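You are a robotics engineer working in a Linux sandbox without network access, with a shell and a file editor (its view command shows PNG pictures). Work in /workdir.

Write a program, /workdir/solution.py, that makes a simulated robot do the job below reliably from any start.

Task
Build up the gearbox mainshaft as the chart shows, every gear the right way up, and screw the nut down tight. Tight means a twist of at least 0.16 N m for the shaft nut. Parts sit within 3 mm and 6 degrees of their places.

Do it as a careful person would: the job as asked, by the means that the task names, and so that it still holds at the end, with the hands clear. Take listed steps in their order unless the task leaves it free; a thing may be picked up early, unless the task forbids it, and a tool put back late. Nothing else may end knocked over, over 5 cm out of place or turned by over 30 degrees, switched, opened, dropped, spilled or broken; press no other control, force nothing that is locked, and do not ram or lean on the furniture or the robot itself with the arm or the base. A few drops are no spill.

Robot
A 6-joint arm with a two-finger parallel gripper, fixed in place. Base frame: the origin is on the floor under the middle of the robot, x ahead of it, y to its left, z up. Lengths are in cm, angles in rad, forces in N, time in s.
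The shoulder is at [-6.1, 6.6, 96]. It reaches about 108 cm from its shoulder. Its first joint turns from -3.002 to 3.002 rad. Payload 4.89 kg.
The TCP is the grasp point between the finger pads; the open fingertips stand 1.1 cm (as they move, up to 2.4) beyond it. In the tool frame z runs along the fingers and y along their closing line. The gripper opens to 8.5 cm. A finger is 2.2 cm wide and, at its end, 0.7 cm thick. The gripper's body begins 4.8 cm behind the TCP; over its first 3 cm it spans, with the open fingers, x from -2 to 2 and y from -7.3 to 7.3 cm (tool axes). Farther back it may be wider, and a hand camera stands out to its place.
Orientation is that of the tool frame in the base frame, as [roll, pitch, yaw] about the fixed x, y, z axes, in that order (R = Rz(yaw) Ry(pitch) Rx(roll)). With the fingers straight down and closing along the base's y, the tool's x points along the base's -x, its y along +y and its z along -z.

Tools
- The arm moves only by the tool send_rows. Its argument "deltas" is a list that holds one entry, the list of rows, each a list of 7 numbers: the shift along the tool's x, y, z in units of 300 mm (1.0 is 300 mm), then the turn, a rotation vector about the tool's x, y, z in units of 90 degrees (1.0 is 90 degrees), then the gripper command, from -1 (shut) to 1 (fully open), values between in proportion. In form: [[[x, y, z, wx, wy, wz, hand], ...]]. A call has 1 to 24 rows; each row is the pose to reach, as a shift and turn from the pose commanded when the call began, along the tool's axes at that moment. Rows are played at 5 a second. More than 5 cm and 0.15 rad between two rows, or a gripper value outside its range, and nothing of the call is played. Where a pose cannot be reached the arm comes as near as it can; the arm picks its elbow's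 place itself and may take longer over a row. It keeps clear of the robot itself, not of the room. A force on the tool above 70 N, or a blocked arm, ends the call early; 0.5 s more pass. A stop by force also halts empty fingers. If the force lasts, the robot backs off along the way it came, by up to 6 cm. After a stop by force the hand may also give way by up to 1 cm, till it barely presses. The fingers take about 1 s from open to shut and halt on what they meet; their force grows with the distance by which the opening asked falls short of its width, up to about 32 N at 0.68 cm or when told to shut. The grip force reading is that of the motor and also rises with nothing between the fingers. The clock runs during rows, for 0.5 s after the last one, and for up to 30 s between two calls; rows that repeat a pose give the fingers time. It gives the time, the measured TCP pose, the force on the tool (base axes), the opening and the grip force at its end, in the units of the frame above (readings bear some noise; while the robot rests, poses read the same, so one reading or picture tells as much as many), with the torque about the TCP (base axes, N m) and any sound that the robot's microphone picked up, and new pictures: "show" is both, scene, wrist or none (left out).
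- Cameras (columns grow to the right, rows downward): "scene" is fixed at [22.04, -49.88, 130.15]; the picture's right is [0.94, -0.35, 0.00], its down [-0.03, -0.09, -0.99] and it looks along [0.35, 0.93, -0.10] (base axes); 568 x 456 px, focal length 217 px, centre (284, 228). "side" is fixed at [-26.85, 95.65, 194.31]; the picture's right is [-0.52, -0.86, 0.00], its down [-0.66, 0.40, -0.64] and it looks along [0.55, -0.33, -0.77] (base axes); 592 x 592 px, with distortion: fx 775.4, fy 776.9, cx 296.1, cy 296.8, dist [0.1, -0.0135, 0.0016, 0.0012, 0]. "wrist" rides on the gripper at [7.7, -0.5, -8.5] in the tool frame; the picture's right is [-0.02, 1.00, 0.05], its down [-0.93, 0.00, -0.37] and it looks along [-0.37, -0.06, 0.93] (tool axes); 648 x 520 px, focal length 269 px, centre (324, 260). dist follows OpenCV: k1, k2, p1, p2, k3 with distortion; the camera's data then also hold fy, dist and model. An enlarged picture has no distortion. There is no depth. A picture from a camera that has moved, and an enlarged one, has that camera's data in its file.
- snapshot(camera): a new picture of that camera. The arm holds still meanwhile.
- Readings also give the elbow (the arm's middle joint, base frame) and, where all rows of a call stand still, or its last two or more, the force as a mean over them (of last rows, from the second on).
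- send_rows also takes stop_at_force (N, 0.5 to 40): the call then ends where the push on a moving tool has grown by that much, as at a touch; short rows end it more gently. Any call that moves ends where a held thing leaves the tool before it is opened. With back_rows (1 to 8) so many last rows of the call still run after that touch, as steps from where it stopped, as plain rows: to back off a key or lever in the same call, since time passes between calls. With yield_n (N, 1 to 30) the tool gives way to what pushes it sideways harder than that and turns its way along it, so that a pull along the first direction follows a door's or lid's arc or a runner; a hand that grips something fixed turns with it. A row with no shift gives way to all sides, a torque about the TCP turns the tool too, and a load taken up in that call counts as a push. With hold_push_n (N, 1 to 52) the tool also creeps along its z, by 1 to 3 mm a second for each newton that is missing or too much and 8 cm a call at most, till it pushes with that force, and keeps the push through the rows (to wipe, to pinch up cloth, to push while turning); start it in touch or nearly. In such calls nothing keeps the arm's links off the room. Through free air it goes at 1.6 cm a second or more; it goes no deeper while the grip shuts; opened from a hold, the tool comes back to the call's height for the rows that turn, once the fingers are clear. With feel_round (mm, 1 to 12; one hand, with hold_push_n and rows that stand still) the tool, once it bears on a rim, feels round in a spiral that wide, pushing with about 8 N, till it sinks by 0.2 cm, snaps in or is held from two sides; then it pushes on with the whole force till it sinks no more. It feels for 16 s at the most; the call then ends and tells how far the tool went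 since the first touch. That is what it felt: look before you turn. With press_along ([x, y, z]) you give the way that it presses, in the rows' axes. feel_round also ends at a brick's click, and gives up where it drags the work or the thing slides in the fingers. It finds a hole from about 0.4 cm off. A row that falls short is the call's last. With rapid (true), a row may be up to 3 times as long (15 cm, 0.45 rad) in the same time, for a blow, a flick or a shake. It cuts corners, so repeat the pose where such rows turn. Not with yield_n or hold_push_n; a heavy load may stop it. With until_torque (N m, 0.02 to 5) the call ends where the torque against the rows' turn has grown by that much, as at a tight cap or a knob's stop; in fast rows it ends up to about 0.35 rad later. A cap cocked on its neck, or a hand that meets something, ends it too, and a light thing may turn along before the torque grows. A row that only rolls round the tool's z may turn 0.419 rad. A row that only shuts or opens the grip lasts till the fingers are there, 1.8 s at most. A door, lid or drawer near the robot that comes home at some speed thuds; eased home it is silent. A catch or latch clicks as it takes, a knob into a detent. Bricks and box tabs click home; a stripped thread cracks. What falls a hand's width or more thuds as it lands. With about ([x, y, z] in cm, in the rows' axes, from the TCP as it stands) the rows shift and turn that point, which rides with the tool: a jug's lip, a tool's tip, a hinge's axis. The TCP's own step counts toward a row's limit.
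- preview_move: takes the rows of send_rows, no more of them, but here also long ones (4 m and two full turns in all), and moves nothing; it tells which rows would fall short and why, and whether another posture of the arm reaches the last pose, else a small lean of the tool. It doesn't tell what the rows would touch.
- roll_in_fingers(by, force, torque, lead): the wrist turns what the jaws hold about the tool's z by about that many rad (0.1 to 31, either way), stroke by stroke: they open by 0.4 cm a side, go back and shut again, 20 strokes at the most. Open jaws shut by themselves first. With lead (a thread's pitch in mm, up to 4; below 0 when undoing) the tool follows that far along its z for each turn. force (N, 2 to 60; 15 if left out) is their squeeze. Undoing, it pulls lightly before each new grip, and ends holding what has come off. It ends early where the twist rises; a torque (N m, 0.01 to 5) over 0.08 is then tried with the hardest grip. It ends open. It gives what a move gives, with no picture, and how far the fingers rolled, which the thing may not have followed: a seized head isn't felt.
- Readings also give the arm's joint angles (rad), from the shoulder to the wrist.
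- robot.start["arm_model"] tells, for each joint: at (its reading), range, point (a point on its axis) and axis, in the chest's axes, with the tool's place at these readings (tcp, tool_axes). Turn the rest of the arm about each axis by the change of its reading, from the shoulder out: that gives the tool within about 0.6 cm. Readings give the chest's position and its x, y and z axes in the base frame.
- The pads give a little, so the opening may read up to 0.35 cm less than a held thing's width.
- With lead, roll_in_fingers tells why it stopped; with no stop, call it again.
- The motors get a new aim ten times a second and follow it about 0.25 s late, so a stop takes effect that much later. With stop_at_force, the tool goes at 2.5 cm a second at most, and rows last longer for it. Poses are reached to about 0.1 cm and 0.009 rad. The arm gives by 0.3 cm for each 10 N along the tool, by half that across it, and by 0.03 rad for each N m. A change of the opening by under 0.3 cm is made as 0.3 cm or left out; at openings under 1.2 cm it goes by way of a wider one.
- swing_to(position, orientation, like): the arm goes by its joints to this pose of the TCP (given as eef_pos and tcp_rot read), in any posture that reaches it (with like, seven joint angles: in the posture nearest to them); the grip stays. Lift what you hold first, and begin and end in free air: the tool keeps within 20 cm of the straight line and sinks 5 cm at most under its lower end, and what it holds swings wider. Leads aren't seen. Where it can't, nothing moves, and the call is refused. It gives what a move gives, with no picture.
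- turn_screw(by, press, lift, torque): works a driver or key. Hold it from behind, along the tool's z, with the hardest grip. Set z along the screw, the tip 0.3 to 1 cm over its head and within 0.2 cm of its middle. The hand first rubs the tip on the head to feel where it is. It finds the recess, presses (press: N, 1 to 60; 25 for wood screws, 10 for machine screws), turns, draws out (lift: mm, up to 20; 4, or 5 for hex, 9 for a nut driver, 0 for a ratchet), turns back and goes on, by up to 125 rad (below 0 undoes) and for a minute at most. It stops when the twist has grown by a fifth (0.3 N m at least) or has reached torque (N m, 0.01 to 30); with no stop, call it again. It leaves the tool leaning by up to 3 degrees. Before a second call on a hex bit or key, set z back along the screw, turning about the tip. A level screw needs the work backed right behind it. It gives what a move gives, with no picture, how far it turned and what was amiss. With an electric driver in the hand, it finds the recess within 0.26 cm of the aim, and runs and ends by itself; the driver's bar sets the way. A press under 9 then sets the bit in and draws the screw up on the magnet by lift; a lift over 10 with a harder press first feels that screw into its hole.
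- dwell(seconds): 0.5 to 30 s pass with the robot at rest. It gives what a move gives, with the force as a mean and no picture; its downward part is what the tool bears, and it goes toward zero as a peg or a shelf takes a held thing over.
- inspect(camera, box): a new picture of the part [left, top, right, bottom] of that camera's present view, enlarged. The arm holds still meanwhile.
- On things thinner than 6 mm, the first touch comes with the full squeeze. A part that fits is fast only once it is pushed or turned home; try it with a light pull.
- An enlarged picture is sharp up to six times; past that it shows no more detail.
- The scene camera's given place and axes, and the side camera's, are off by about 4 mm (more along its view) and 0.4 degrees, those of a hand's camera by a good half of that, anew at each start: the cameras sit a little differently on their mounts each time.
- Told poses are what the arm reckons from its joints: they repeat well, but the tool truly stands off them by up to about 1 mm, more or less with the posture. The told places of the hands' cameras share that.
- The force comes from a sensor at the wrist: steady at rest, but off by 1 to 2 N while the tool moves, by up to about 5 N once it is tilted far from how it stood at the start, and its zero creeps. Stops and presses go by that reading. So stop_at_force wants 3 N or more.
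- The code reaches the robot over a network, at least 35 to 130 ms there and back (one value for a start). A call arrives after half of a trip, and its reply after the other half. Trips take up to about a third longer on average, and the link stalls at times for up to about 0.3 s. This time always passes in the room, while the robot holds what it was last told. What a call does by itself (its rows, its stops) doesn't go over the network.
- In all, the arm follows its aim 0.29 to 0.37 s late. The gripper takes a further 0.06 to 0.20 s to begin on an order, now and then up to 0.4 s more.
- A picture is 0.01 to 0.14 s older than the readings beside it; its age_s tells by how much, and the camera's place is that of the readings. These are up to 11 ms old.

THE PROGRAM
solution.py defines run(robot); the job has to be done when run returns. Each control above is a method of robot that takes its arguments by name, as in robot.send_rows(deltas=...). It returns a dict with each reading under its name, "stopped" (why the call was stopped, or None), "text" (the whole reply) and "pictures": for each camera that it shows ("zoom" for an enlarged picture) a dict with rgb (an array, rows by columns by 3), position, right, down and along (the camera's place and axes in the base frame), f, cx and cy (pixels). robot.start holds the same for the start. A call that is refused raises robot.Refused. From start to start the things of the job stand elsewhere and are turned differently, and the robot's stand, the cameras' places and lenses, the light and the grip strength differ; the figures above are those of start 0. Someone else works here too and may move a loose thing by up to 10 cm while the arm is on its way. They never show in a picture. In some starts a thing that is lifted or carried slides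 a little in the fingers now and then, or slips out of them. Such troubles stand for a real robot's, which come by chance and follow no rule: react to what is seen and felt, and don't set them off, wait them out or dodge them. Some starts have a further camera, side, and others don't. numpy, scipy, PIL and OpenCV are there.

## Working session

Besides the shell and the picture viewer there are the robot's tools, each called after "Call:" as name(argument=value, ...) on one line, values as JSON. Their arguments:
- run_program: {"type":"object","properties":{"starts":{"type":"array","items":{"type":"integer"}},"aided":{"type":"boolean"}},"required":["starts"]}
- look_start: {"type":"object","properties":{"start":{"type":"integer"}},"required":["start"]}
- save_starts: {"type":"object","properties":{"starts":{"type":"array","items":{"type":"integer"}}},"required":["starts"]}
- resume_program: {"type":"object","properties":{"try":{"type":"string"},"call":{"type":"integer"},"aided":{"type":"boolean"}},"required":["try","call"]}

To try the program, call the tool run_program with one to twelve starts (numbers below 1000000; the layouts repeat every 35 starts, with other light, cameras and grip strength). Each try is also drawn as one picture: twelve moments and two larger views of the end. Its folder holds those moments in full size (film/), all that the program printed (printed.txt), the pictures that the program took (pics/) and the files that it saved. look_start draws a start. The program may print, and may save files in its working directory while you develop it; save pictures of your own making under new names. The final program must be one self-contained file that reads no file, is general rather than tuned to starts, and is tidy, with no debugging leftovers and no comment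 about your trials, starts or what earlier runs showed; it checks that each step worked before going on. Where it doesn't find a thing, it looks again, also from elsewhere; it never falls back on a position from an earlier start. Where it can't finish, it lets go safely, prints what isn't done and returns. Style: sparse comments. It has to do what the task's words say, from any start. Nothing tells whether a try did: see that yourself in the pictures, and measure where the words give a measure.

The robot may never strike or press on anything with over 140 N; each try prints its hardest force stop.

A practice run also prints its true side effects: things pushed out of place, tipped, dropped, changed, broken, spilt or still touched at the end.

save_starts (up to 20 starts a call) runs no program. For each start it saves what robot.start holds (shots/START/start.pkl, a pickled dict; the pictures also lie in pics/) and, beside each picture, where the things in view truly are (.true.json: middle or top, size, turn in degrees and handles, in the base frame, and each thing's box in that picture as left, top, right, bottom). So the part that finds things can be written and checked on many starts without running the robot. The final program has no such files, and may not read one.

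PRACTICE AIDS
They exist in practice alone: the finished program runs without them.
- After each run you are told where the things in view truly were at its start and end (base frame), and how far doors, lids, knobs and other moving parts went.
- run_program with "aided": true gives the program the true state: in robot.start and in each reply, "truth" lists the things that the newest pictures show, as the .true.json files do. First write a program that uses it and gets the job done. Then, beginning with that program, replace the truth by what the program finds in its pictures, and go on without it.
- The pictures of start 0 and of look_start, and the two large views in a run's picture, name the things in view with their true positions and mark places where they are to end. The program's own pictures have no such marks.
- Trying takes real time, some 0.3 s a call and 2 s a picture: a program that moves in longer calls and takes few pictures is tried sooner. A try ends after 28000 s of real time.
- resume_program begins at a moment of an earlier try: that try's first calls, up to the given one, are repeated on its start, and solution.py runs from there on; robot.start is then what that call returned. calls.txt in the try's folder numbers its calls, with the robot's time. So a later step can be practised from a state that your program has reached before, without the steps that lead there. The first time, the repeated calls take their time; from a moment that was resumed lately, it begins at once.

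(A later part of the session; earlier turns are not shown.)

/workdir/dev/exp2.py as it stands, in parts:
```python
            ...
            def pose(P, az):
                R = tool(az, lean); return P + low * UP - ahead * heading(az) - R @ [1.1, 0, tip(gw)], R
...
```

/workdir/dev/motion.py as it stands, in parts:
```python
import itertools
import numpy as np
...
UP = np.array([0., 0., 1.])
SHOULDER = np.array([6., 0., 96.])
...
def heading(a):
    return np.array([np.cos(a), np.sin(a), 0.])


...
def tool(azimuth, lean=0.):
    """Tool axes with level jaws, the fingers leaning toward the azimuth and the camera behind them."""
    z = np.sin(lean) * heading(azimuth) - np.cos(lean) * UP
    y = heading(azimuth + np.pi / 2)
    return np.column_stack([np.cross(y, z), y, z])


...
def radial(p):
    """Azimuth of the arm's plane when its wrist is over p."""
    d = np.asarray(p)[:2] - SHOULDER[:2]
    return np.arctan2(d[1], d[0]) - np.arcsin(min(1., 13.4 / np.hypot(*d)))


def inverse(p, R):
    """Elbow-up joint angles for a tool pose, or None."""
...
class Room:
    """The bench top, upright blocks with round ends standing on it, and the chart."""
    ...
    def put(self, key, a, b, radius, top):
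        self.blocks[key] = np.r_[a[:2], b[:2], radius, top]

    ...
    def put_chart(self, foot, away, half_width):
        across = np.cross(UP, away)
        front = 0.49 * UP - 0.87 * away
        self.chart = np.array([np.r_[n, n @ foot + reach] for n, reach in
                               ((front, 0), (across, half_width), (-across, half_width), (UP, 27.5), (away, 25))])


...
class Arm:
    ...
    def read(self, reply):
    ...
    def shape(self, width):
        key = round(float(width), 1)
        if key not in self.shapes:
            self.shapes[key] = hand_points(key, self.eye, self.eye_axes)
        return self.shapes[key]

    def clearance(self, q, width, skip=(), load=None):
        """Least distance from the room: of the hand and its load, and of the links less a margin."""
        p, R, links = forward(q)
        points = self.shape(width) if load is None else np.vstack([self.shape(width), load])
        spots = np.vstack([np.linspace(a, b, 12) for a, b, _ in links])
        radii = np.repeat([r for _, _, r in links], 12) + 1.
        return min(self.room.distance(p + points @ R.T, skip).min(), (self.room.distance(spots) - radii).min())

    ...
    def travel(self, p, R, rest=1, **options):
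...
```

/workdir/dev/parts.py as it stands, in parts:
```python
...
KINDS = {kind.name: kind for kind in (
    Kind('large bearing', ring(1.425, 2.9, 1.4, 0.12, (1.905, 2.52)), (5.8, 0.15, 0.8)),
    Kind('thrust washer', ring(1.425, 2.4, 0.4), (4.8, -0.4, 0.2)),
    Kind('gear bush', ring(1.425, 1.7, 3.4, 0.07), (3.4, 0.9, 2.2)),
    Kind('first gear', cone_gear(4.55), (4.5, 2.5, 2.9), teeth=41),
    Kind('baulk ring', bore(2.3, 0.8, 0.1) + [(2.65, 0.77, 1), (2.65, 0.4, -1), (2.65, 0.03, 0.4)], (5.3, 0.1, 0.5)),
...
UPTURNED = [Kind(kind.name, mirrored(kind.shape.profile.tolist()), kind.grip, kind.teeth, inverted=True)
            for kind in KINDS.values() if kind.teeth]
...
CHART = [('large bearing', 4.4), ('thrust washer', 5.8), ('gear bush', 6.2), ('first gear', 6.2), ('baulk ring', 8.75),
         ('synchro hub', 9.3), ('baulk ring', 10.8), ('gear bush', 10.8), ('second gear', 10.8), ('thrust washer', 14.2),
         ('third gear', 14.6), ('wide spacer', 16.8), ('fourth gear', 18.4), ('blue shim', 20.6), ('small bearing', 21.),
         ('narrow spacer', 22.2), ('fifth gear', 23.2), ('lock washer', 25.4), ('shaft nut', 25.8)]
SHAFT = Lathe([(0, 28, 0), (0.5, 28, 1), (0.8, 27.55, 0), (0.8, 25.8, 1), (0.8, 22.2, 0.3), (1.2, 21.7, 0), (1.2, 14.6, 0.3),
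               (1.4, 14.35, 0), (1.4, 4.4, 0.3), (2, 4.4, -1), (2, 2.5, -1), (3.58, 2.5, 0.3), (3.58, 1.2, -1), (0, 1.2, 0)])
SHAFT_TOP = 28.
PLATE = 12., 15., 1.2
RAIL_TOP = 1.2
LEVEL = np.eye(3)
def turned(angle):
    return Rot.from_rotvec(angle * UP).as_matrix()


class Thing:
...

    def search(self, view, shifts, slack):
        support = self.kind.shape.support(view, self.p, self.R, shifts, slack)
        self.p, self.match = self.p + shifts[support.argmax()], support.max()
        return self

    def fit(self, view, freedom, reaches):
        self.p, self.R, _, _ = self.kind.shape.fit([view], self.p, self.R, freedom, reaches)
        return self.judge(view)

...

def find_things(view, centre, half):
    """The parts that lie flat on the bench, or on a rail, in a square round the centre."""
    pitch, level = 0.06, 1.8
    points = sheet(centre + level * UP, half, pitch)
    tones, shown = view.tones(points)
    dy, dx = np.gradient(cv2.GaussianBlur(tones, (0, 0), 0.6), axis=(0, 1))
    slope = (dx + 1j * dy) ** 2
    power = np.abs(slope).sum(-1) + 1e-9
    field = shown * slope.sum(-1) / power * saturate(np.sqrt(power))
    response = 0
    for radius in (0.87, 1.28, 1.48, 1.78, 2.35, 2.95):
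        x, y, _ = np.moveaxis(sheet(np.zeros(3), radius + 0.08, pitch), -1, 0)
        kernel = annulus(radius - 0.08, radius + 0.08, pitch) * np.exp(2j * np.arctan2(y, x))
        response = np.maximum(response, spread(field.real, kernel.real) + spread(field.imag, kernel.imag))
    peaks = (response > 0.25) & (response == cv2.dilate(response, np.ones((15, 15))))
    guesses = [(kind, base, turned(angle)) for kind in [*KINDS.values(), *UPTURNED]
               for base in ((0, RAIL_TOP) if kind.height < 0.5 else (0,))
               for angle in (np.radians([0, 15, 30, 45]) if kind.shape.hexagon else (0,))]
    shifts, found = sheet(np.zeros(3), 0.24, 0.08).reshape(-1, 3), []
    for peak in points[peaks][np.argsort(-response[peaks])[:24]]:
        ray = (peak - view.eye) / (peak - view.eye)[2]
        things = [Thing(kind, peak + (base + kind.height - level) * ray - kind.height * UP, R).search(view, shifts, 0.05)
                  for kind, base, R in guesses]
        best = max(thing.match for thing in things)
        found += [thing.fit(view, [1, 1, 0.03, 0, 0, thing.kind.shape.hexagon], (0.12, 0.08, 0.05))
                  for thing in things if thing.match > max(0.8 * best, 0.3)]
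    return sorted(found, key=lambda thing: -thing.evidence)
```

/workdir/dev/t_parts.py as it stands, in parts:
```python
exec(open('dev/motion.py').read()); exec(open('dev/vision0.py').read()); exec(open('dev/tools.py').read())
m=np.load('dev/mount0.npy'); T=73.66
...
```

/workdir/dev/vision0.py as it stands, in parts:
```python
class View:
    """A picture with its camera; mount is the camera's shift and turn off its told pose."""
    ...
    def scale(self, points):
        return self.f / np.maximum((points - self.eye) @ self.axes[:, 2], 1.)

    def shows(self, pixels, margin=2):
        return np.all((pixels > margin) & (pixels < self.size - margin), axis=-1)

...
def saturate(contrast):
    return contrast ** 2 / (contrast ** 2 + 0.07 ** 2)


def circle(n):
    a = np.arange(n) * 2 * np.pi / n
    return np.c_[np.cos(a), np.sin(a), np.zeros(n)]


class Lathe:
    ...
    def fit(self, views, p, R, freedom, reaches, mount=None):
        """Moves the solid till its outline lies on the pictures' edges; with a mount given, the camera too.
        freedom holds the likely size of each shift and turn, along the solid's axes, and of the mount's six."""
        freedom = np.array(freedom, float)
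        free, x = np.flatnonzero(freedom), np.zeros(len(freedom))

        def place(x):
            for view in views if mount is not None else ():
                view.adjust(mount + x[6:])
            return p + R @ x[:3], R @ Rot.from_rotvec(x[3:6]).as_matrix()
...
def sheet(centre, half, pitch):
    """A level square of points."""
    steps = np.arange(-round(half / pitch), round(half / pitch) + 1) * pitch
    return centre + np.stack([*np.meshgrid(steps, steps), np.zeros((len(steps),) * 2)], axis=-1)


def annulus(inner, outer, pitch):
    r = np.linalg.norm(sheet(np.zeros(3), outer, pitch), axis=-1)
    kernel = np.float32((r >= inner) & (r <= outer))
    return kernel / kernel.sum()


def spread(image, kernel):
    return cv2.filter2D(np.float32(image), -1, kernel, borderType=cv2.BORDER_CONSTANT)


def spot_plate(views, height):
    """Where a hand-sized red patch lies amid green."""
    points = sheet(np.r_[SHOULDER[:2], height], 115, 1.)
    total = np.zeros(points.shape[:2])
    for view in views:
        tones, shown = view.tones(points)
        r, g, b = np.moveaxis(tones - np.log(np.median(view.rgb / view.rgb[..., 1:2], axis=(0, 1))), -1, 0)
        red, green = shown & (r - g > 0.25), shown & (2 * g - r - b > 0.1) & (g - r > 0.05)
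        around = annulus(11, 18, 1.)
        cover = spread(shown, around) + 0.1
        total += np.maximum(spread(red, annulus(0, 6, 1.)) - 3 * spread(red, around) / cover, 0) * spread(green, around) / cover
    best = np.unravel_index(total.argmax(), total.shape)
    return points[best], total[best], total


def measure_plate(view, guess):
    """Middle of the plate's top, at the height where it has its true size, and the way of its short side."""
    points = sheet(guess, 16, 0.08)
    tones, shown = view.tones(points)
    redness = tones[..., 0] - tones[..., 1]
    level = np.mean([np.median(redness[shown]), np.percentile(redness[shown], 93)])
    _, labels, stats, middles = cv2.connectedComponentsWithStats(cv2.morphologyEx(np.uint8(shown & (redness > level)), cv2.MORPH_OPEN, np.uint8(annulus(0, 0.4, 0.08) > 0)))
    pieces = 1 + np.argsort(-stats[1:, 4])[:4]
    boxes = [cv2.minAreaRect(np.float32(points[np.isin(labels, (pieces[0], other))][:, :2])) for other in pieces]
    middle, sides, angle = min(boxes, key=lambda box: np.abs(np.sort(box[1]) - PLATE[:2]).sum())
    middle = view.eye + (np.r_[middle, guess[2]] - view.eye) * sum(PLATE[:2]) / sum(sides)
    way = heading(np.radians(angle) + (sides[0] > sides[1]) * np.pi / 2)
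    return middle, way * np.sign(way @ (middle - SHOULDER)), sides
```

View /workdir/pics/m.png

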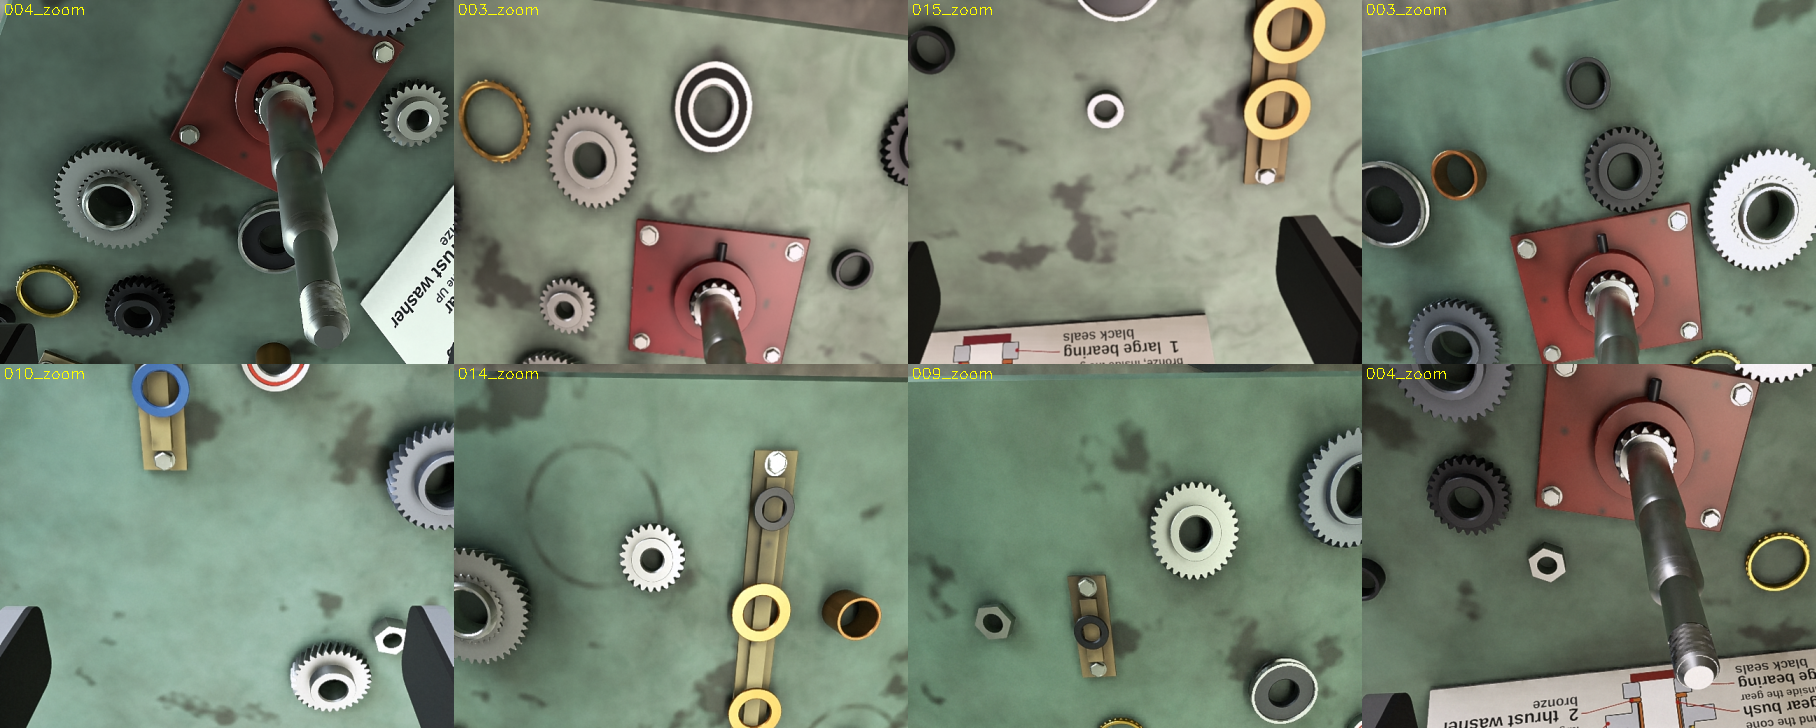

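```bash
cd /workdir && python3 - <<'E'
s=open('dev/parts.py').read()
a=s.index("def find_things")
s=s[:a]+'''def round_spots(view, centre, half):
    """Middles of the circles that a square of the bench shows, the plainest first."""
    pitch = 0.06
    points = sheet(centre + 1.8 * UP, half, pitch)
    tones, shown = view.tones(points)
    dy, dx = np.gradient(cv2.GaussianBlur(tones, (0, 0), 0.6), axis=(0, 1))
    slope = (dx + 1j * dy) ** 2
    power = np.abs(slope).sum(-1) + 1e-9
    field = shown * slope.sum(-1) / power * saturate(np.sqrt(power))
    response = 0
    for radius in (0.87, 1.28, 1.48, 1.64, 1.78, 2., 2.35, 2.95):
        x, y, _ = np.moveaxis(sheet(np.zeros(3), radius + 0.08, pitch), -1, 0)
        kernel = annulus(radius - 0.08, radius + 0.08, pitch) * np.exp(2j * np.arctan2(y, x))
        response = np.maximum(response, spread(field.real, kernel.real) + spread(field.imag, kernel.imag))
    peaks = (response > 0.25) & (response == cv2.dilate(response, np.ones((15, 15))))
    return points[peaks][np.argsort(-response[peaks])]


def identify(view, spot, bench):
    """The part, lying flat on the bench or on a rail, that best explains the view round a spot."""
    ray, shifts = (spot - view.eye) / (spot - view.eye)[2], sheet(np.zeros(3), 0.48, 0.08).reshape(-1, 3)
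    things = [Thing(kind, spot + (bench + base + kind.height - spot[2]) * ray - kind.height * UP, turned(angle)).search(view, shifts, 0.05)
              for kind in [*KINDS.values(), *UPTURNED]
              for base in ((0, RAIL_TOP) if kind.height < 0.5 else (0,))
              for angle in (np.radians([0, 15, 30, 45]) if kind.shape.hexagon else (0,))]
    best = max(thing.match for thing in things)
    things = [thing.fit(view, thing.play(0.04), (0.12, 0.08, 0.05)) for thing in things if thing.match >= 0.7 * best]
    return max(things, key=lambda thing: thing.evidence - 0.4 * thing.kind.inverted)
'''
s=s.replace('''    def search(self, view, shifts, slack):''','''    def play(self, height):
        """How far the pose of a part at rest may be off."""
        tilt = 0.05 if self.kind.height < 0.5 else 0
        return [1, 1, height + tilt, tilt, tilt, self.kind.shape.hexagon]

    def search(self, view, shifts, slack):''')
open('dev/parts.py','w').write(s)
s=open('dev/vision0.py').read()
s=s.replace("""    best = np.unravel_index(total.argmax(), total.shape)
    return points[best], total[best], total
""","""    return points[np.unravel_index(total.argmax(), total.shape)] if total.max() > 0.12 else None
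""")
s=s.replace("    return middle, way * np.sign(way @ (middle - SHOULDER)), sides\n","""    return (middle, way * np.sign(way @ (middle - SHOULDER))) if np.allclose(np.sort(sides), PLATE[:2], rtol=0.12) else None


def find_chart(views, shaft, way):
    \"\"\"Middle of the white card's foot, behind the shaft, and the way it leans.\"\"\"
    points = sheet(shaft + 22 * way, 45, 0.5)
    white = np.zeros(points.shape[:2])
    for view in views:
        tones, shown = view.tones(points)
        near = shown & (np.linalg.norm(points - shaft, axis=-1) < 20)
        if near.any():
            lift = (tones - np.median(tones[near], axis=0))[..., ::2].min(-1)
            white += shown * (lift > -0.4) * np.clip((lift - 0.3) / 0.15, -1, 1)
    offsets, choices = sheet(np.zeros(3), 28, 0.5), []
    for away in (turned(angle) @ way for angle in np.radians(np.arange(-30, 31, 2))):
        u, v = np.abs(offsets @ np.cross(UP, away)), offsets @ away
        score = spread(white, (u < 25) * (np.abs(v) < 4) * np.where((u < 21) & (v > 0), 1, -1))[55:-55, 55:-55]
        choices.append((score.max(), points[55:-55, 55:-55].reshape(-1, 3)[score.argmax()], away))
    return max(choices, key=lambda choice: choice[0])[1:]


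def find_rails(views, shaft, way, things):
    \"\"\"Ends of the brown strips that run along the given way.\"\"\"
    points = shaft + 0.7 * UP + sheet(np.zeros(3), 56, 0.2) @ np.array([way, np.cross(UP, way), UP])
    brown = np.zeros(points.shape[:2], bool)
    for view in views:
        tones, shown = view.tones(points)
        warmth = tones[..., 0] - tones[..., 2]
        brown |= shown & (warmth > np.median(warmth[shown]) + 0.2)
    brown &= np.linalg.norm(points - shaft, axis=-1) > 12
    for thing in sorted(things, key=lambda thing: thing.p[2]):
        covered = np.linalg.norm((points - thing.p)[..., :2], axis=-1) < thing.kind.radius + 0.3 * thing.kind.height + 0.5
        brown[covered] = (thing.p[2] > shaft[2] + 0.6) & (np.abs((points[covered] - thing.p) @ np.cross(UP, way)) < 1.3)
    strips = cv2.morphologyEx(cv2.morphologyEx(np.uint8(brown), cv2.MORPH_CLOSE, np.ones((10, 3))), cv2.MORPH_OPEN, np.ones((7, 25)))
    count, labels = cv2.connectedComponents(strips)
    rails = []
    for spots in (points[labels == k] for k in range(1, count)):
        along = (spots - spots.mean(0)) @ way
        if np.ptp(spots @ np.cross(UP, way)) < 5:
            rails.append([spots.mean(0) + reach * way for reach in (along.min() + 0.8, along.max() - 0.8)])
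    return rails
""")
s=s.replace("_, labels, stats, middles = cv2.connectedComponentsWithStats(cv2.morphologyEx(np.uint8(shown & (redness > level)), cv2.MORPH_OPEN, np.uint8(annulus(0, 0.4, 0.08) > 0)))",
"red = cv2.morphologyEx(np.uint8(shown & (redness > level)), cv2.MORPH_OPEN, np.uint8(annulus(0, 0.4, 0.08) > 0))\n    if not red.any():\n        return None\n    _, labels, stats, _ = cv2.connectedComponentsWithStats(red)")
open('dev/vision0.py','w').write(s)
E
cat > dev/survey.py <<'E'


class Trouble(Exception):
    pass


class Bench:
    """What the hand's camera has found: the shaft, the fixed things round it and the loose parts."""

    def __init__(self, robot, arm):
        self.robot, self.arm = robot, arm
        self.lens = View(robot.start['pictures']['wrist'])
        self.mount = np.zeros(6)
        self.shaft = self.way = self.room = None
        self.things = []

    def pixels(self, points, p, R):
        d = ((points - p) @ R - self.arm.eye) @ self.arm.eye_axes
        return self.lens.centre + self.lens.f * d[:, :2] / np.maximum(d[:, 2:], 1e-3)

    def snapshot(self):
        return View(self.robot.snapshot(camera='wrist')['pictures']['wrist'], self.mount)

    def zoom(self, centre, radius, height=0.):
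        rim = centre + radius * circle(12)
        size = self.lens.size
        pixels = np.clip(self.pixels(np.vstack([rim, rim + height * UP]), self.arm.p, self.arm.R), 0, size)
        half = size / 2 * np.clip((np.ptp(pixels, axis=0) / size).max(), 1 / 6, 1)
        middle = np.clip((pixels.min(0) + pixels.max(0)) / 2, half, size - half)
        box = [int(round(edge)) for edge in np.r_[middle - half, middle + half]]
        return View(self.robot.inspect(camera='wrist', box=box)['pictures']['zoom'], self.mount)

    def sees(self, p, R, centre, radius):
        """Whether a disc of the bench is well in view: past the fingers and, if it is small, past the shaft."""
        eye, rim = p + R @ self.arm.eye, centre + radius * circle(12)
        rays, slant = (rim - eye) @ R, np.hypot(*(eye - centre)[:2]) / (eye - centre)[2]
        return (self.lens.shows(self.pixels(rim, p, R)).all() and np.all(-rays[:, 0] < 0.68 * rays[:, 2])
                and 0.15 * (radius < 8) <= slant < 0.75 and (radius > 8 or self.room.distance(np.linspace(centre, eye, 20)[5:]).min() > 2.5))

    def look(self, centre, radius, side=0.):
        """An enlarged picture of a disc of the bench; side turns the viewpoint round it."""
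        arm = self.arm
        if side or not self.sees(arm.p, arm.R, centre, radius):
            poses = []
            for turn, slant, lean, distance in itertools.product(np.arange(-2, 2.1, 0.4), (0.2, 0.35, 0.5, 0.62), (-0.1, 0.1), (26, 40, 45)):
                azimuth = radial(centre) + turn
                R = tool(azimuth, slant + lean)
                p = centre - distance * tool(azimuth, slant)[:, 2] - R @ arm.eye
                poses.append((abs(turn - side) + abs(slant - 0.3) + abs(distance - 41) / 30 + lean, p, R))
            for _, p, R in sorted(poses, key=lambda pose: pose[0]):
                q = inverse(p, R)
                if q is not None and q[2] > 0.3 and self.sees(p, R, centre, radius) and arm.clearance(q, 8.5) > 2.5:
                    arm.opening = 8.5
                    arm.travel(p, R, rest=2)
                    break
            else:
                return None
        return self.zoom(centre, radius, 2.5)

    def hover(self, eye, azimuth):
        for lean in np.arange(0.05, 0.8, 0.08):
            R = tool(azimuth, lean)
            q = inverse(eye - R @ self.arm.eye, R)
            if q is not None and q[2] > 0.3:
                self.arm.travel(eye - R @ self.arm.eye, R, rest=2)
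                break
        return self.snapshot()

    def find_shaft(self):
        arm, level = self.arm, SHOULDER[2] - 21
        arm.opening, arm.room = 8.5, Room(level + 3)
        views = [View(self.robot.start['pictures'][name]) for name in ('wrist', 'scene')]
        facing = np.arctan2(*(arm.p - SHOULDER)[1::-1])
        for turn in (0., 0.7, -0.7, 1.4, -1.4):
            if turn:
                views.append(self.hover(SHOULDER + 38 * heading(facing + turn) + 32 * UP, facing + turn))
            spot = spot_plate(views, level)
            if spot is None:
                continue
            arm.room.put('shaft', spot, spot, 14, level + SHAFT_TOP + 1)
            views.append(self.hover(spot - 12 * heading(radial(spot) + turn / 2) + 42 * UP, radial(spot) + turn / 2))
            plate = measure_plate(views[-1], spot)
            if plate and self.measure_shaft(*plate):
                return
        raise Trouble('the shaft was not found')

    def measure_shaft(self, plate, way):
        """Views from all round fix both the shaft and how the camera sits on the hand."""
        arm, shaft, wide, close = self.arm, plate - PLATE[2] * UP, [], []
        arm.room.put('shaft', shaft, shaft, 2.5, shaft[2] + SHAFT_TOP + 0.8)
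        for turn, lean, *offset in ((0, 0, 0, 0, 5.5), (-1, 0, 3, 6, 4.5), (-2.1, 0, 0, 0, 5), (1, 0, 3, -6, 4.5), (2.1, 0, 0, 0, 5),
                                    (0.8, 0.77, 2, 0, 5), (0, 0.77, 2, 0, 5), (-0.8, 0.77, 2, 0, 5)):
            R = tool(radial(shaft) + turn, lean)
            p = shaft + SHAFT_TOP * UP - R @ offset
            if inverse(p, R) is not None:
                arm.travel(p, R, rest=4)
                wide.append(self.snapshot())
                close.append(self.zoom(shaft + 20 * UP, 2, 9))
        shaft = SHAFT.fit(wide + close, shaft, LEVEL, [1, 1, 1, 0, 0, 0], (0.9, 0.7, 0.5, 0.4, 0.3, 0.2))[0]
        shaft, _, match, change = SHAFT.fit(wide + close, shaft, LEVEL, [1, 1, 1, 0, 0, 0] + [0.25] * 3 + [0.005] * 3,
                                            (0.3, 0.25, 0.2, 0.15, 0.1, 0.07, 0.05, 0.04), self.mount)
        if match < 0.42:
            return False
        self.shaft, self.way, self.mount = shaft, way, change[6:]
        self.room = room = arm.room = Room(shaft[2] + 3.5)
        for radius, top in ((0.8, SHAFT_TOP), (1.2, 22), (1.4, 14.5), (2.2, 4.4), (3.6, 2.5), (5.2, 2.3)):
            room.put(('shaft', top), shaft, shaft, radius, shaft[2] + top)
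        across = np.cross(UP, way)
        for k in range(-2, 3):
            middle = shaft + 2.35 * k * way
            room.put(('plate', k), middle - 6.3 * across, middle + 6.3 * across, 1.4, shaft[2] + PLATE[2])
        for corner in itertools.product((-4.7, 4.7), (-6.2, 6.2)):
            bolt = shaft + corner[0] * way + corner[1] * across
            room.put(corner, bolt, bolt, 0.9, shaft[2] + 2)
        room.put_chart(*find_chart(wide, shaft, way), 22)
        return True

    def note(self, thing):
        for other in [other for other in self.things if np.hypot(*(other.p - thing.p)[:2]) < max(other.kind.radius, thing.kind.radius)]:
            self.forget(other)
        self.things.append(thing)
        profile = thing.kind.shape.profile
        self.room.put((thing, 0), thing.p, thing.p, thing.kind.radius, thing.p[2] + profile[profile[:, 0] > thing.kind.radius - 0.3, 1].max())
        self.room.put((thing, 1), thing.p, thing.p, profile[profile[:, 1] > thing.kind.height - 0.5, 0].max(), thing.p[2] + thing.kind.height)

    def forget(self, thing):
        self.things.remove(thing)
        del self.room.blocks[thing, 0], self.room.blocks[thing, 1]

    def examine(self, spot, side=0.):
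        """Looks closely at a spot and notes the part that lies there."""
        centre = np.r_[spot[:2], self.shaft[2]]
        view = self.look(centre, 5.2, side)
        things = [identify(view, spot, centre[2]) for spot in round_spots(view, centre, 5)[:3]] if view else []
        best = max(things, key=lambda thing: thing.evidence, default=None)
        if best and best.match > (0.62 if best.kind.shape.hexagon else 0.52):
            self.note(best)

    def scan(self, centres, side=0.):
        """Looks over squares of the bench for parts that aren't noted yet."""
        views = []
        for centre in centres:
            view = self.look(centre, 16, side)
            if view is None:
                continue
            views.append(view)
            for spot in round_spots(view, centre, 21)[:30]:
                if self.room.distance(np.array([[*spot[:2], self.shaft[2]]]), skip=('bench',))[0] > 0.5:
                    thing = identify(view, spot, self.shaft[2])
                    if thing.match > 0.42:
                        self.examine(thing.p)
        return views

    def squares(self, depths, offsets):
        return [self.shaft + depth * self.way + offset * np.cross(UP, self.way) for offset in offsets for depth in depths]

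    def missing(self, names):
        return Counter(names) - Counter(thing.kind.name for thing in self.things)

    def survey(self):
        views = self.scan(self.squares((-9, 10), (-39, -13, 13, 39)))
        self.seek([name for name, _ in CHART], self.shaft)
        for k, (a, b) in enumerate(find_rails(views, self.shaft, self.way, self.things)):
            self.room.put(('rail', k), a, b, 0.8, self.shaft[2] + RAIL_TOP)
            self.room.put(('rail foot', k), a, b, 1.6, self.shaft[2] + 0.4)

    def seek(self, names, near):
        """Scans outward from a place, and again from other sides, till the named parts are all noted."""
        centres = sorted(self.squares((-14, 0, 14), (-46, -23, 0, 23, 46)), key=lambda centre: np.linalg.norm(centre - near))
        for side, centre in itertools.product((0.7, -0.7), [np.r_[near[:2], self.shaft[2]]] + centres):
            if not self.missing(names):
                break
            self.scan([centre], side)
E
cat > dev/log.py <<'E'


import time as _time, traceback as _tb
np.set_printoptions(suppress=True, precision=2, linewidth=250)
_ARM = [None]
def log(*a):
    with open('log.txt', 'a') as f: print('%6.1f' % (_ARM[0].reply['clock'] if _ARM[0] else 0), *a, file=f)
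def _wrap(owner, name, show):
    f = owner[name] if isinstance(owner, dict) else getattr(owner, name)
    def g(*a, **k):
        r = f(*a, **k)
        s = show(r, *a, **k)
        if s: log(name, s)
        return r
    owner.__setitem__(name, g) if isinstance(owner, dict) else setattr(owner, name, g)
def _t(t): return t and '%s%s %s tilt %.0f m %.2f e %.2f' % (t.kind.name, '^' * t.kind.inverted, t.p, np.degrees(np.arccos(min(1, t.R[2, 2]))), t.match, t.evidence)
_wrap(Arm, '__init__', lambda r, s, *a: _ARM.__setitem__(0, s))
_wrap(globals(), 'identify', lambda r, v, *a: ('zoom ' if v.scale(r.p) > 26 else '   tile ') + _t(r))
_wrap(globals(), 'find_chart', lambda r, v, S, w: '%s rel %s angle %.0f' % (r[0], np.array([w, np.cross(UP, w)]) @ (r[0] - S), np.degrees(np.arcsin(np.cross(w, r[1])[2]))))
_wrap(globals(), 'find_rails', lambda r, v, S, w, t: str([[(np.array([w, np.cross(UP, w)]) @ (e - S)).round(1).tolist() for e in x] for x in r]))
_wrap(Bench, 'measure_shaft', lambda r, s, *a: '%s %s %s %s' % (r, s.shaft.tolist(), s.way.tolist(), s.mount.tolist()) if r else 'failed')
_wrap(Bench, 'note', lambda r, s, t: _t(t))
E
cat > dev/exp4.py <<'E'

def run(robot):
    arm = Arm(robot); b = Bench(robot, arm)
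    b.find_shaft(); b.survey()
    for t in b.things: log('FINAL', _t(t))
    print('missing', dict(b.missing([n for n, _ in CHART])), len(b.things), 'cpu %.0f' % _time.process_time())
E
sed -i 's/^import itertools$/import itertools\nfrom collections import Counter\n/' dev/motion.py
cat dev/motion.py dev/vision0.py dev/parts.py dev/survey.py dev/log.py dev/exp4.py > solution.py; python3 -c "import solution"
```

```text
(no output)
```

Call:
run_program(starts=[1,9,15,26,27,33], aided=true)

```text
start 1: the program ran to its end; ended at 77 s after 64 calls; force stops 0; side effects: none; picture: runs/009_start1/film.png
truly, at the start (base frame, cm): large bearing middle [83.9, -15.5, 74.7], turned 95.0 degrees; thrust washer middle [41.6, 32.2, 75.4], turned -53.0 degrees; gear bush middle [48.3, 29.2, 75.7], turned -139.0 degrees; first gear middle [55.5, 22.5, 75.7], turned -31.0 degrees; baulk ring middle [81.3, 21.1, 74.4], turned 114.0 degrees; synchro hub middle [90.8, 11.4, 74.9], turned 19.0 degrees; baulk ring middle [85.5, -26.0, 74.4], turned 64.0 degrees; gear bush middle [97.4, -6.4, 75.7], turned 145.0 degrees; second gear middle [77.3, -0.2, 75.7], turned 22.0 degrees; thrust washer middle [47.4, 36.6, 75.4], turned -46.0 degrees; third gear middle [64.3, 28.9, 75.1], turned -174.0 degrees; wide spacer middle [73.5, -12.2, 74.8], turned -7.0 degrees; fourth gear middle [62.6, -1.5, 75.1], turned -57.0 degrees; blue shim middle [53.9, 41.6, 75.4], turned -53.0 degrees; small bearing middle [94.4, -24.9, 74.6], turned -147.0 degrees; narrow spacer middle [76.9, 30.0, 74.5], turned 137.0 degrees
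truly, at the end (base frame, cm): large bearing middle [83.9, -15.5, 74.7], turned 95.0 degrees; thrust washer middle [41.6, 32.2, 75.4], turned -53.0 degrees; gear bush middle [48.3, 29.2, 75.7], turned -139.0 degrees; first gear middle [55.5, 22.5, 75.7], turned -31.0 degrees; baulk ring middle [81.3, 21.1, 74.4], turned 114.0 degrees; synchro hub middle [90.8, 11.4, 74.9], turned 19.0 degrees; baulk ring middle [85.5, -26.0, 74.4], turned 64.0 degrees; gear bush middle [97.4, -6.4, 75.7], turned 145.0 degrees; second gear middle [77.3, -0.2, 75.7], turned 22.0 degrees; thrust washer middle [47.4, 36.6, 75.4], turned -46.0 degrees; third gear middle [64.3, 28.9, 75.1], turned -174.0 degrees; wide spacer middle [73.5, -12.2, 74.8], turned -7.0 degrees; fourth gear middle [62.6, -1.5, 75.1], turned -57.0 degrees; blue shim middle [53.9, 41.6, 75.4], turned -53.0 degrees; small bearing middle [94.4, -24.9, 74.6], turned -147.0 degrees; narrow spacer middle [76.9, 30.0, 74.5], turned 137.0 degrees
missing {} 19 cpu 22

start 9: the program ran to its end; ended at 251 s after 137 calls; force stops 0; side effects: none; picture: runs/009_start9/film.png
truly, at the start (base frame, cm): large bearing middle [58.9, -10.4, 74.7], turned 83.0 degrees; thrust washer middle [38.0, 12.5, 75.4], turned -40.0 degrees; gear bush middle [98.4, -8.2, 75.7], turned -4.0 degrees; first gear middle [77.9, -17.4, 75.7], turned -179.0 degrees; baulk ring middle [66.8, 16.2, 74.4], turned 156.0 degrees; synchro hub middle [84.6, -5.5, 74.9], turned -21.0 degrees; baulk ring middle [86.3, -26.4, 74.4], turned 174.0 degrees; gear bush middle [53.0, -2.8, 75.7], turned -112.0 degrees; second gear middle [65.2, 5.5, 75.7], turned -83.0 degrees; thrust washer middle [42.8, 18.3, 75.4], turned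 -39.0 degrees; third gear middle [48.1, 10.2, 75.1], turned -25.0 degrees; wide spacer middle [88.4, -32.1, 74.8], turned 168.0 degrees; fourth gear middle [89.6, -18.8, 75.1], turned 154.0 degrees; blue shim middle [47.4, 24.3, 75.4], turned -40.0 degrees; small bearing middle [104.2, -24.3, 74.6], turned 146.0 degrees; narrow spacer middle [57.6, 19.7, 74.5], turned 13.0 degrees
truly, at the end (base frame, cm): large bearing middle [58.9, -10.4, 74.7], turned 83.0 degrees; thrust washer middle [38.0, 12.5, 75.4], turned -40.0 degrees; gear bush middle [98.4, -8.2, 75.7], turned -4.0 degrees; first gear middle [77.9, -17.4, 75.7], turned -179.0 degrees; baulk ring middle [66.8, 16.2, 74.4], turned 156.0 degrees; synchro hub middle [84.6, -5.5, 74.9], turned -21.0 degrees; baulk ring middle [86.3, -26.4, 74.4], turned 174.0 degrees; gear bush middle [53.0, -2.8, 75.7], turned -112.0 degrees; second gear middle [65.2, 5.5, 75.7], turned -83.0 degrees; thrust washer middle [42.8, 18.3, 75.4], turned -39.0 degrees; third gear middle [48.1, 10.2, 75.1], turned -25.0 degrees; wide spacer middle [88.4, -32.1, 74.8], turned 168.0 degrees; fourth gear middle [89.6, -18.8, 75.1], turned 154.0 degrees; blue shim middle [47.4, 24.3, 75.4], turned -40.0 degrees; small bearing middle [104.2, -24.3, 74.6], turned 146.0 degrees; narrow spacer middle [57.6, 19.7, 74.5], turned 13.0 degrees
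missing {'shaft nut': 1} 18 cpu 84

start 15: the program ran to its end; ended at 133 s after 96 calls; force stops 0; side effects: none; picture: runs/009_start15/film.png
truly, at the start (base frame, cm): large bearing middle [15.4, 57.6, 75.0], turned -120.0 degrees; thrust washer middle [-7.1, 93.3, 75.7], turned -29.0 degrees; gear bush middle [32.1, 75.2, 76.0], turned 175.0 degrees; first gear middle [40.2, 71.9, 76.0], turned 127.0 degrees; baulk ring middle [30.8, 50.3, 74.8], turned -67.0 degrees; synchro hub middle [-3.9, 78.2, 75.2], turned -114.0 degrees; baulk ring middle [-22.4, 89.0, 74.8], turned -135.0 degrees; gear bush middle [-12.5, 75.2, 76.0], turned 8.0 degrees; second gear middle [40.3, 51.9, 76.0], turned 131.0 degrees; thrust washer middle [-10.7, 88.6, 75.7], turned -37.0 degrees; third gear middle [25.4, 56.1, 75.4], turned -32.0 degrees; wide spacer middle [9.9, 74.1, 75.1], turned -62.0 degrees; fourth gear middle [2.0, 67.4, 75.4], turned 66.0 degrees; blue shim middle [-13.4, 83.3, 75.7], turned -50.0 degrees; small bearing middle [50.8, 43.3, 74.9], turned 143.0 degrees; narrow spacer middle [2.9, 85.7, 74.8], turned 73.0 degrees
truly, at the end (base frame, cm): large bearing middle [15.4, 57.6, 75.0], turned -120.0 degrees; thrust washer middle [-7.1, 93.3, 75.7], turned -29.0 degrees; gear bush middle [32.1, 75.2, 76.0], turned 175.0 degrees; first gear middle [40.2, 71.9, 76.0], turned 127.0 degrees; baulk ring middle [30.8, 50.3, 74.8], turned -67.0 degrees; synchro hub middle [-3.9, 78.2, 75.2], turned -114.0 degrees; baulk ring middle [-22.4, 89.0, 74.8], turned -135.0 degrees; gear bush middle [-12.5, 75.2, 76.0], turned 8.0 degrees; second gear middle [40.3, 51.9, 76.0], turned 131.0 degrees; thrust washer middle [-10.7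, 88.6, 75.7], turned -37.0 degrees; third gear middle [25.4, 56.1, 75.4], turned -32.0 degrees; wide spacer middle [9.9, 74.1, 75.1], turned -62.0 degrees; fourth gear middle [2.0, 67.4, 75.4], turned 66.0 degrees; blue shim middle [-13.4, 83.3, 75.7], turned -50.0 degrees; small bearing middle [50.8, 43.3, 74.9], turned 143.0 degrees; narrow spacer middle [2.9, 85.7, 74.8], turned 73.0 degrees
missing {} 19 cpu 27

start 26: the program ran to its end; ended at 240 s after 183 calls; force stops 0; side effects: none; picture: runs/009_start26/film.png
truly, at the start (base frame, cm): large bearing middle [72.5, -43.8, 75.7], turned -1.0 degrees; thrust washer middle [85.4, 0.2, 76.4], turned -132.0 degrees; gear bush middle [56.9, -22.4, 76.7], turned -5.0 degrees; first gear middle [71.3, -19.2, 76.7], turned -11.0 degrees; baulk ring middle [44.2, -42.5, 75.4], turned 145.0 degrees; synchro hub middle [53.9, -58.8, 75.9], turned -107.0 degrees; baulk ring middle [81.9, -39.1, 75.4], turned 142.0 degrees; gear bush middle [69.9, -51.6, 76.7], turned 20.0 degrees; second gear middle [57.9, -47.1, 76.7], turned -136.0 degrees; thrust washer middle [91.9, -6.2, 76.4], turned -134.0 degrees; third gear middle [93.5, 8.2, 76.1], turned -100.0 degrees; wide spacer middle [68.8, -60.0, 75.8], turned 151.0 degrees; fourth gear middle [81.5, -12.6, 76.1], turned -38.0 degrees; blue shim middle [96.8, -10.2, 76.4], turned -132.0 degrees; small bearing middle [45.2, -36.0, 75.6], turned 170.0 degrees; narrow spacer middle [56.3, -31.9, 75.5], turned -36.0 degrees
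truly, at the end (base frame, cm): large bearing middle [72.5, -43.8, 75.7], turned -1.0 degrees; thrust washer middle [85.4, 0.2, 76.4], turned -132.0 degrees; gear bush middle [56.9, -22.4, 76.7], turned -5.0 degrees; first gear middle [71.3, -19.2, 76.7], turned -11.0 degrees; baulk ring middle [44.2, -42.5, 75.4], turned 145.0 degrees; synchro hub middle [53.9, -58.8, 75.9], turned -107.0 degrees; baulk ring middle [81.9, -39.1, 75.4], turned 142.0 degrees; gear bush middle [69.9, -51.6, 76.7], turned 20.0 degrees; second gear middle [57.9, -47.1, 76.7], turned -136.0 degrees; thrust washer middle [91.9, -6.2, 76.4], turned -134.0 degrees; third gear middle [93.5, 8.2, 76.1], turned -100.0 degrees; wide spacer middle [68.8, -60.0, 75.8], turned 151.0 degrees; fourth gear middle [81.5, -12.6, 76.1], turned -38.0 degrees; blue shim middle [96.8, -10.2, 76.4], turned -132.0 degrees; small bearing middle [45.2, -36.0, 75.6], turned 170.0 degrees; narrow spacer middle [56.3, -31.9, 75.5], turned -36.0 degrees
missing {} 19 cpu 29

start 27: the program crashed; ended at 48 s after 22 calls; force stops 0; side effects: none; picture: runs/009_start27/film.png
truly, at the start (base frame, cm): large bearing middle [56.8, 44.9, 74.4], turned -85.0 degrees; thrust washer middle [61.0, 61.6, 75.1], turned -83.0 degrees; gear bush middle [74.8, 48.8, 75.4], turned 94.0 degrees; first gear middle [92.7, 23.3, 75.4], turned 138.0 degrees; baulk ring middle [58.6, 71.8, 74.1], turned 16.0 degrees; synchro hub middle [76.5, 7.9, 74.6], turned -54.0 degrees; baulk ring middle [68.9, 50.0, 74.1], turned -86.0 degrees; gear bush middle [76.9, 17.1, 75.4], turned -143.0 degrees; second gear middle [104.8, 15.8, 75.4], turned 15.0 degrees; thrust washer middle [68.4, 62.7, 75.1],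 turned -77.0 degrees; third gear middle [75.4, 39.9, 74.8], turned -164.0 degrees; wide spacer middle [65.5, 3.5, 74.5], turned -40.0 degrees; fourth gear middle [89.2, 14.9, 74.8], turned -158.0 degrees; blue shim middle [76.4, 63.5, 75.1], turned -83.0 degrees; small bearing middle [65.7, 15.9, 74.3], turned 5.0 degrees; narrow spacer middle [69.0, -16.2, 74.2], turned -106.0 degrees
truly, at the end (base frame, cm): large bearing middle [56.8, 44.9, 74.4], turned -85.0 degrees; thrust washer middle [61.0, 61.6, 75.1], turned -83.0 degrees; gear bush middle [74.8, 48.8, 75.4], turned 94.0 degrees; first gear middle [92.7, 23.3, 75.4], turned 138.0 degrees; baulk ring middle [58.6, 71.8, 74.1], turned 16.0 degrees; synchro hub middle [76.5, 7.9, 74.6], turned -54.0 degrees; baulk ring middle [68.9, 50.0, 74.1], turned -86.0 degrees; gear bush middle [76.9, 17.1, 75.4], turned -143.0 degrees; second gear middle [104.8, 15.8, 75.4], turned 15.0 degrees; thrust washer middle [68.4, 62.7, 75.1], turned -77.0 degrees; third gear middle [75.4, 39.9, 74.8], turned -164.0 degrees; wide spacer middle [65.5, 3.5, 74.5], turned -40.0 degrees; fourth gear middle [89.2, 14.9, 74.8], turned -158.0 degrees; blue shim middle [76.4, 63.5, 75.1], turned -83.0 degrees; small bearing middle [65.7, 15.9, 74.3], turned 5.0 degrees; narrow spacer middle [69.0, -16.2, 74.2], turned -106.0 degrees
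Traceback (most recent call last):
  File "solution.py", line 826, in run
    b.find_shaft(); b.survey()
    ~~~~~~~~~~~~^^
  File "solution.py", line 712, in find_shaft
    raise Trouble('the shaft was not found')
<run_path>.Trouble: the shaft was not found

start 33: the program ran to its end; ended at 93 s after 69 calls; force stops 0; side effects: none; picture: runs/009_start33/film.png
truly, at the start (base frame, cm): large bearing middle [48.6, 46.5, 73.7], turned 62.0 degrees; thrust washer middle [-9.5, 73.4, 74.4], turned -31.0 degrees; gear bush middle [16.9, 54.4, 74.7], turned 61.0 degrees; first gear middle [57.2, 66.9, 74.7], turned -40.0 degrees; baulk ring middle [17.1, 71.4, 73.4], turned 70.0 degrees; synchro hub middle [31.8, 46.8, 73.9], turned -24.0 degrees; baulk ring middle [-13.1, 84.3, 73.4], turned 145.0 degrees; gear bush middle [0.0, 63.5, 74.7], turned 147.0 degrees; second gear middle [46.9, 63.4, 74.7], turned -37.0 degrees; thrust washer middle [-6.4, 79.5, 74.4], turned -36.0 degrees; third gear middle [22.4, 50.2, 74.1], turned -14.0 degrees; wide spacer middle [38.0, 38.6, 73.8], turned -94.0 degrees; fourth gear middle [14.2, 62.6, 74.1], turned 67.0 degrees; blue shim middle [-1.5, 86.6, 74.4], turned -31.0 degrees; small bearing middle [6.2, 81.4, 73.6], turned 44.0 degrees; narrow spacer middle [32.7, 75.4, 73.5], turned -54.0 degrees
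truly, at the end (base frame, cm): large bearing middle [48.6, 46.5, 73.7], turned 62.0 degrees; thrust washer middle [-9.5, 73.4, 74.4], turned -31.0 degrees; gear bush middle [16.9, 54.4, 74.7], turned 61.0 degrees; first gear middle [57.2, 66.9, 74.7], turned -40.0 degrees; baulk ring middle [17.1, 71.4, 73.4], turned 70.0 degrees; synchro hub middle [31.8, 46.8, 73.9], turned -24.0 degrees; baulk ring middle [-13.1, 84.3, 73.4], turned 145.0 degrees; gear bush middle [0.0, 63.5, 74.7], turned 147.0 degrees; second gear middle [46.9, 63.4, 74.7], turned -37.0 degrees; thrust washer middle [-6.4, 79.5, 74.4], turned -36.0 degrees; third gear middle [22.4, 50.2, 74.1], turned -14.0 degrees; wide spacer middle [38.0, 38.6, 73.8], turned -94.0 degrees; fourth gear middle [14.2, 62.6, 74.1], turned 67.0 degrees; blue shim middle [-1.5, 86.6, 74.4], turned -31.0 degrees; small bearing middle [6.2, 81.4, 73.6], turned 44.0 degrees; narrow spacer middle [32.7, 75.4, 73.5], turned -54.0 degrees
missing {} 19 cpu 24
```

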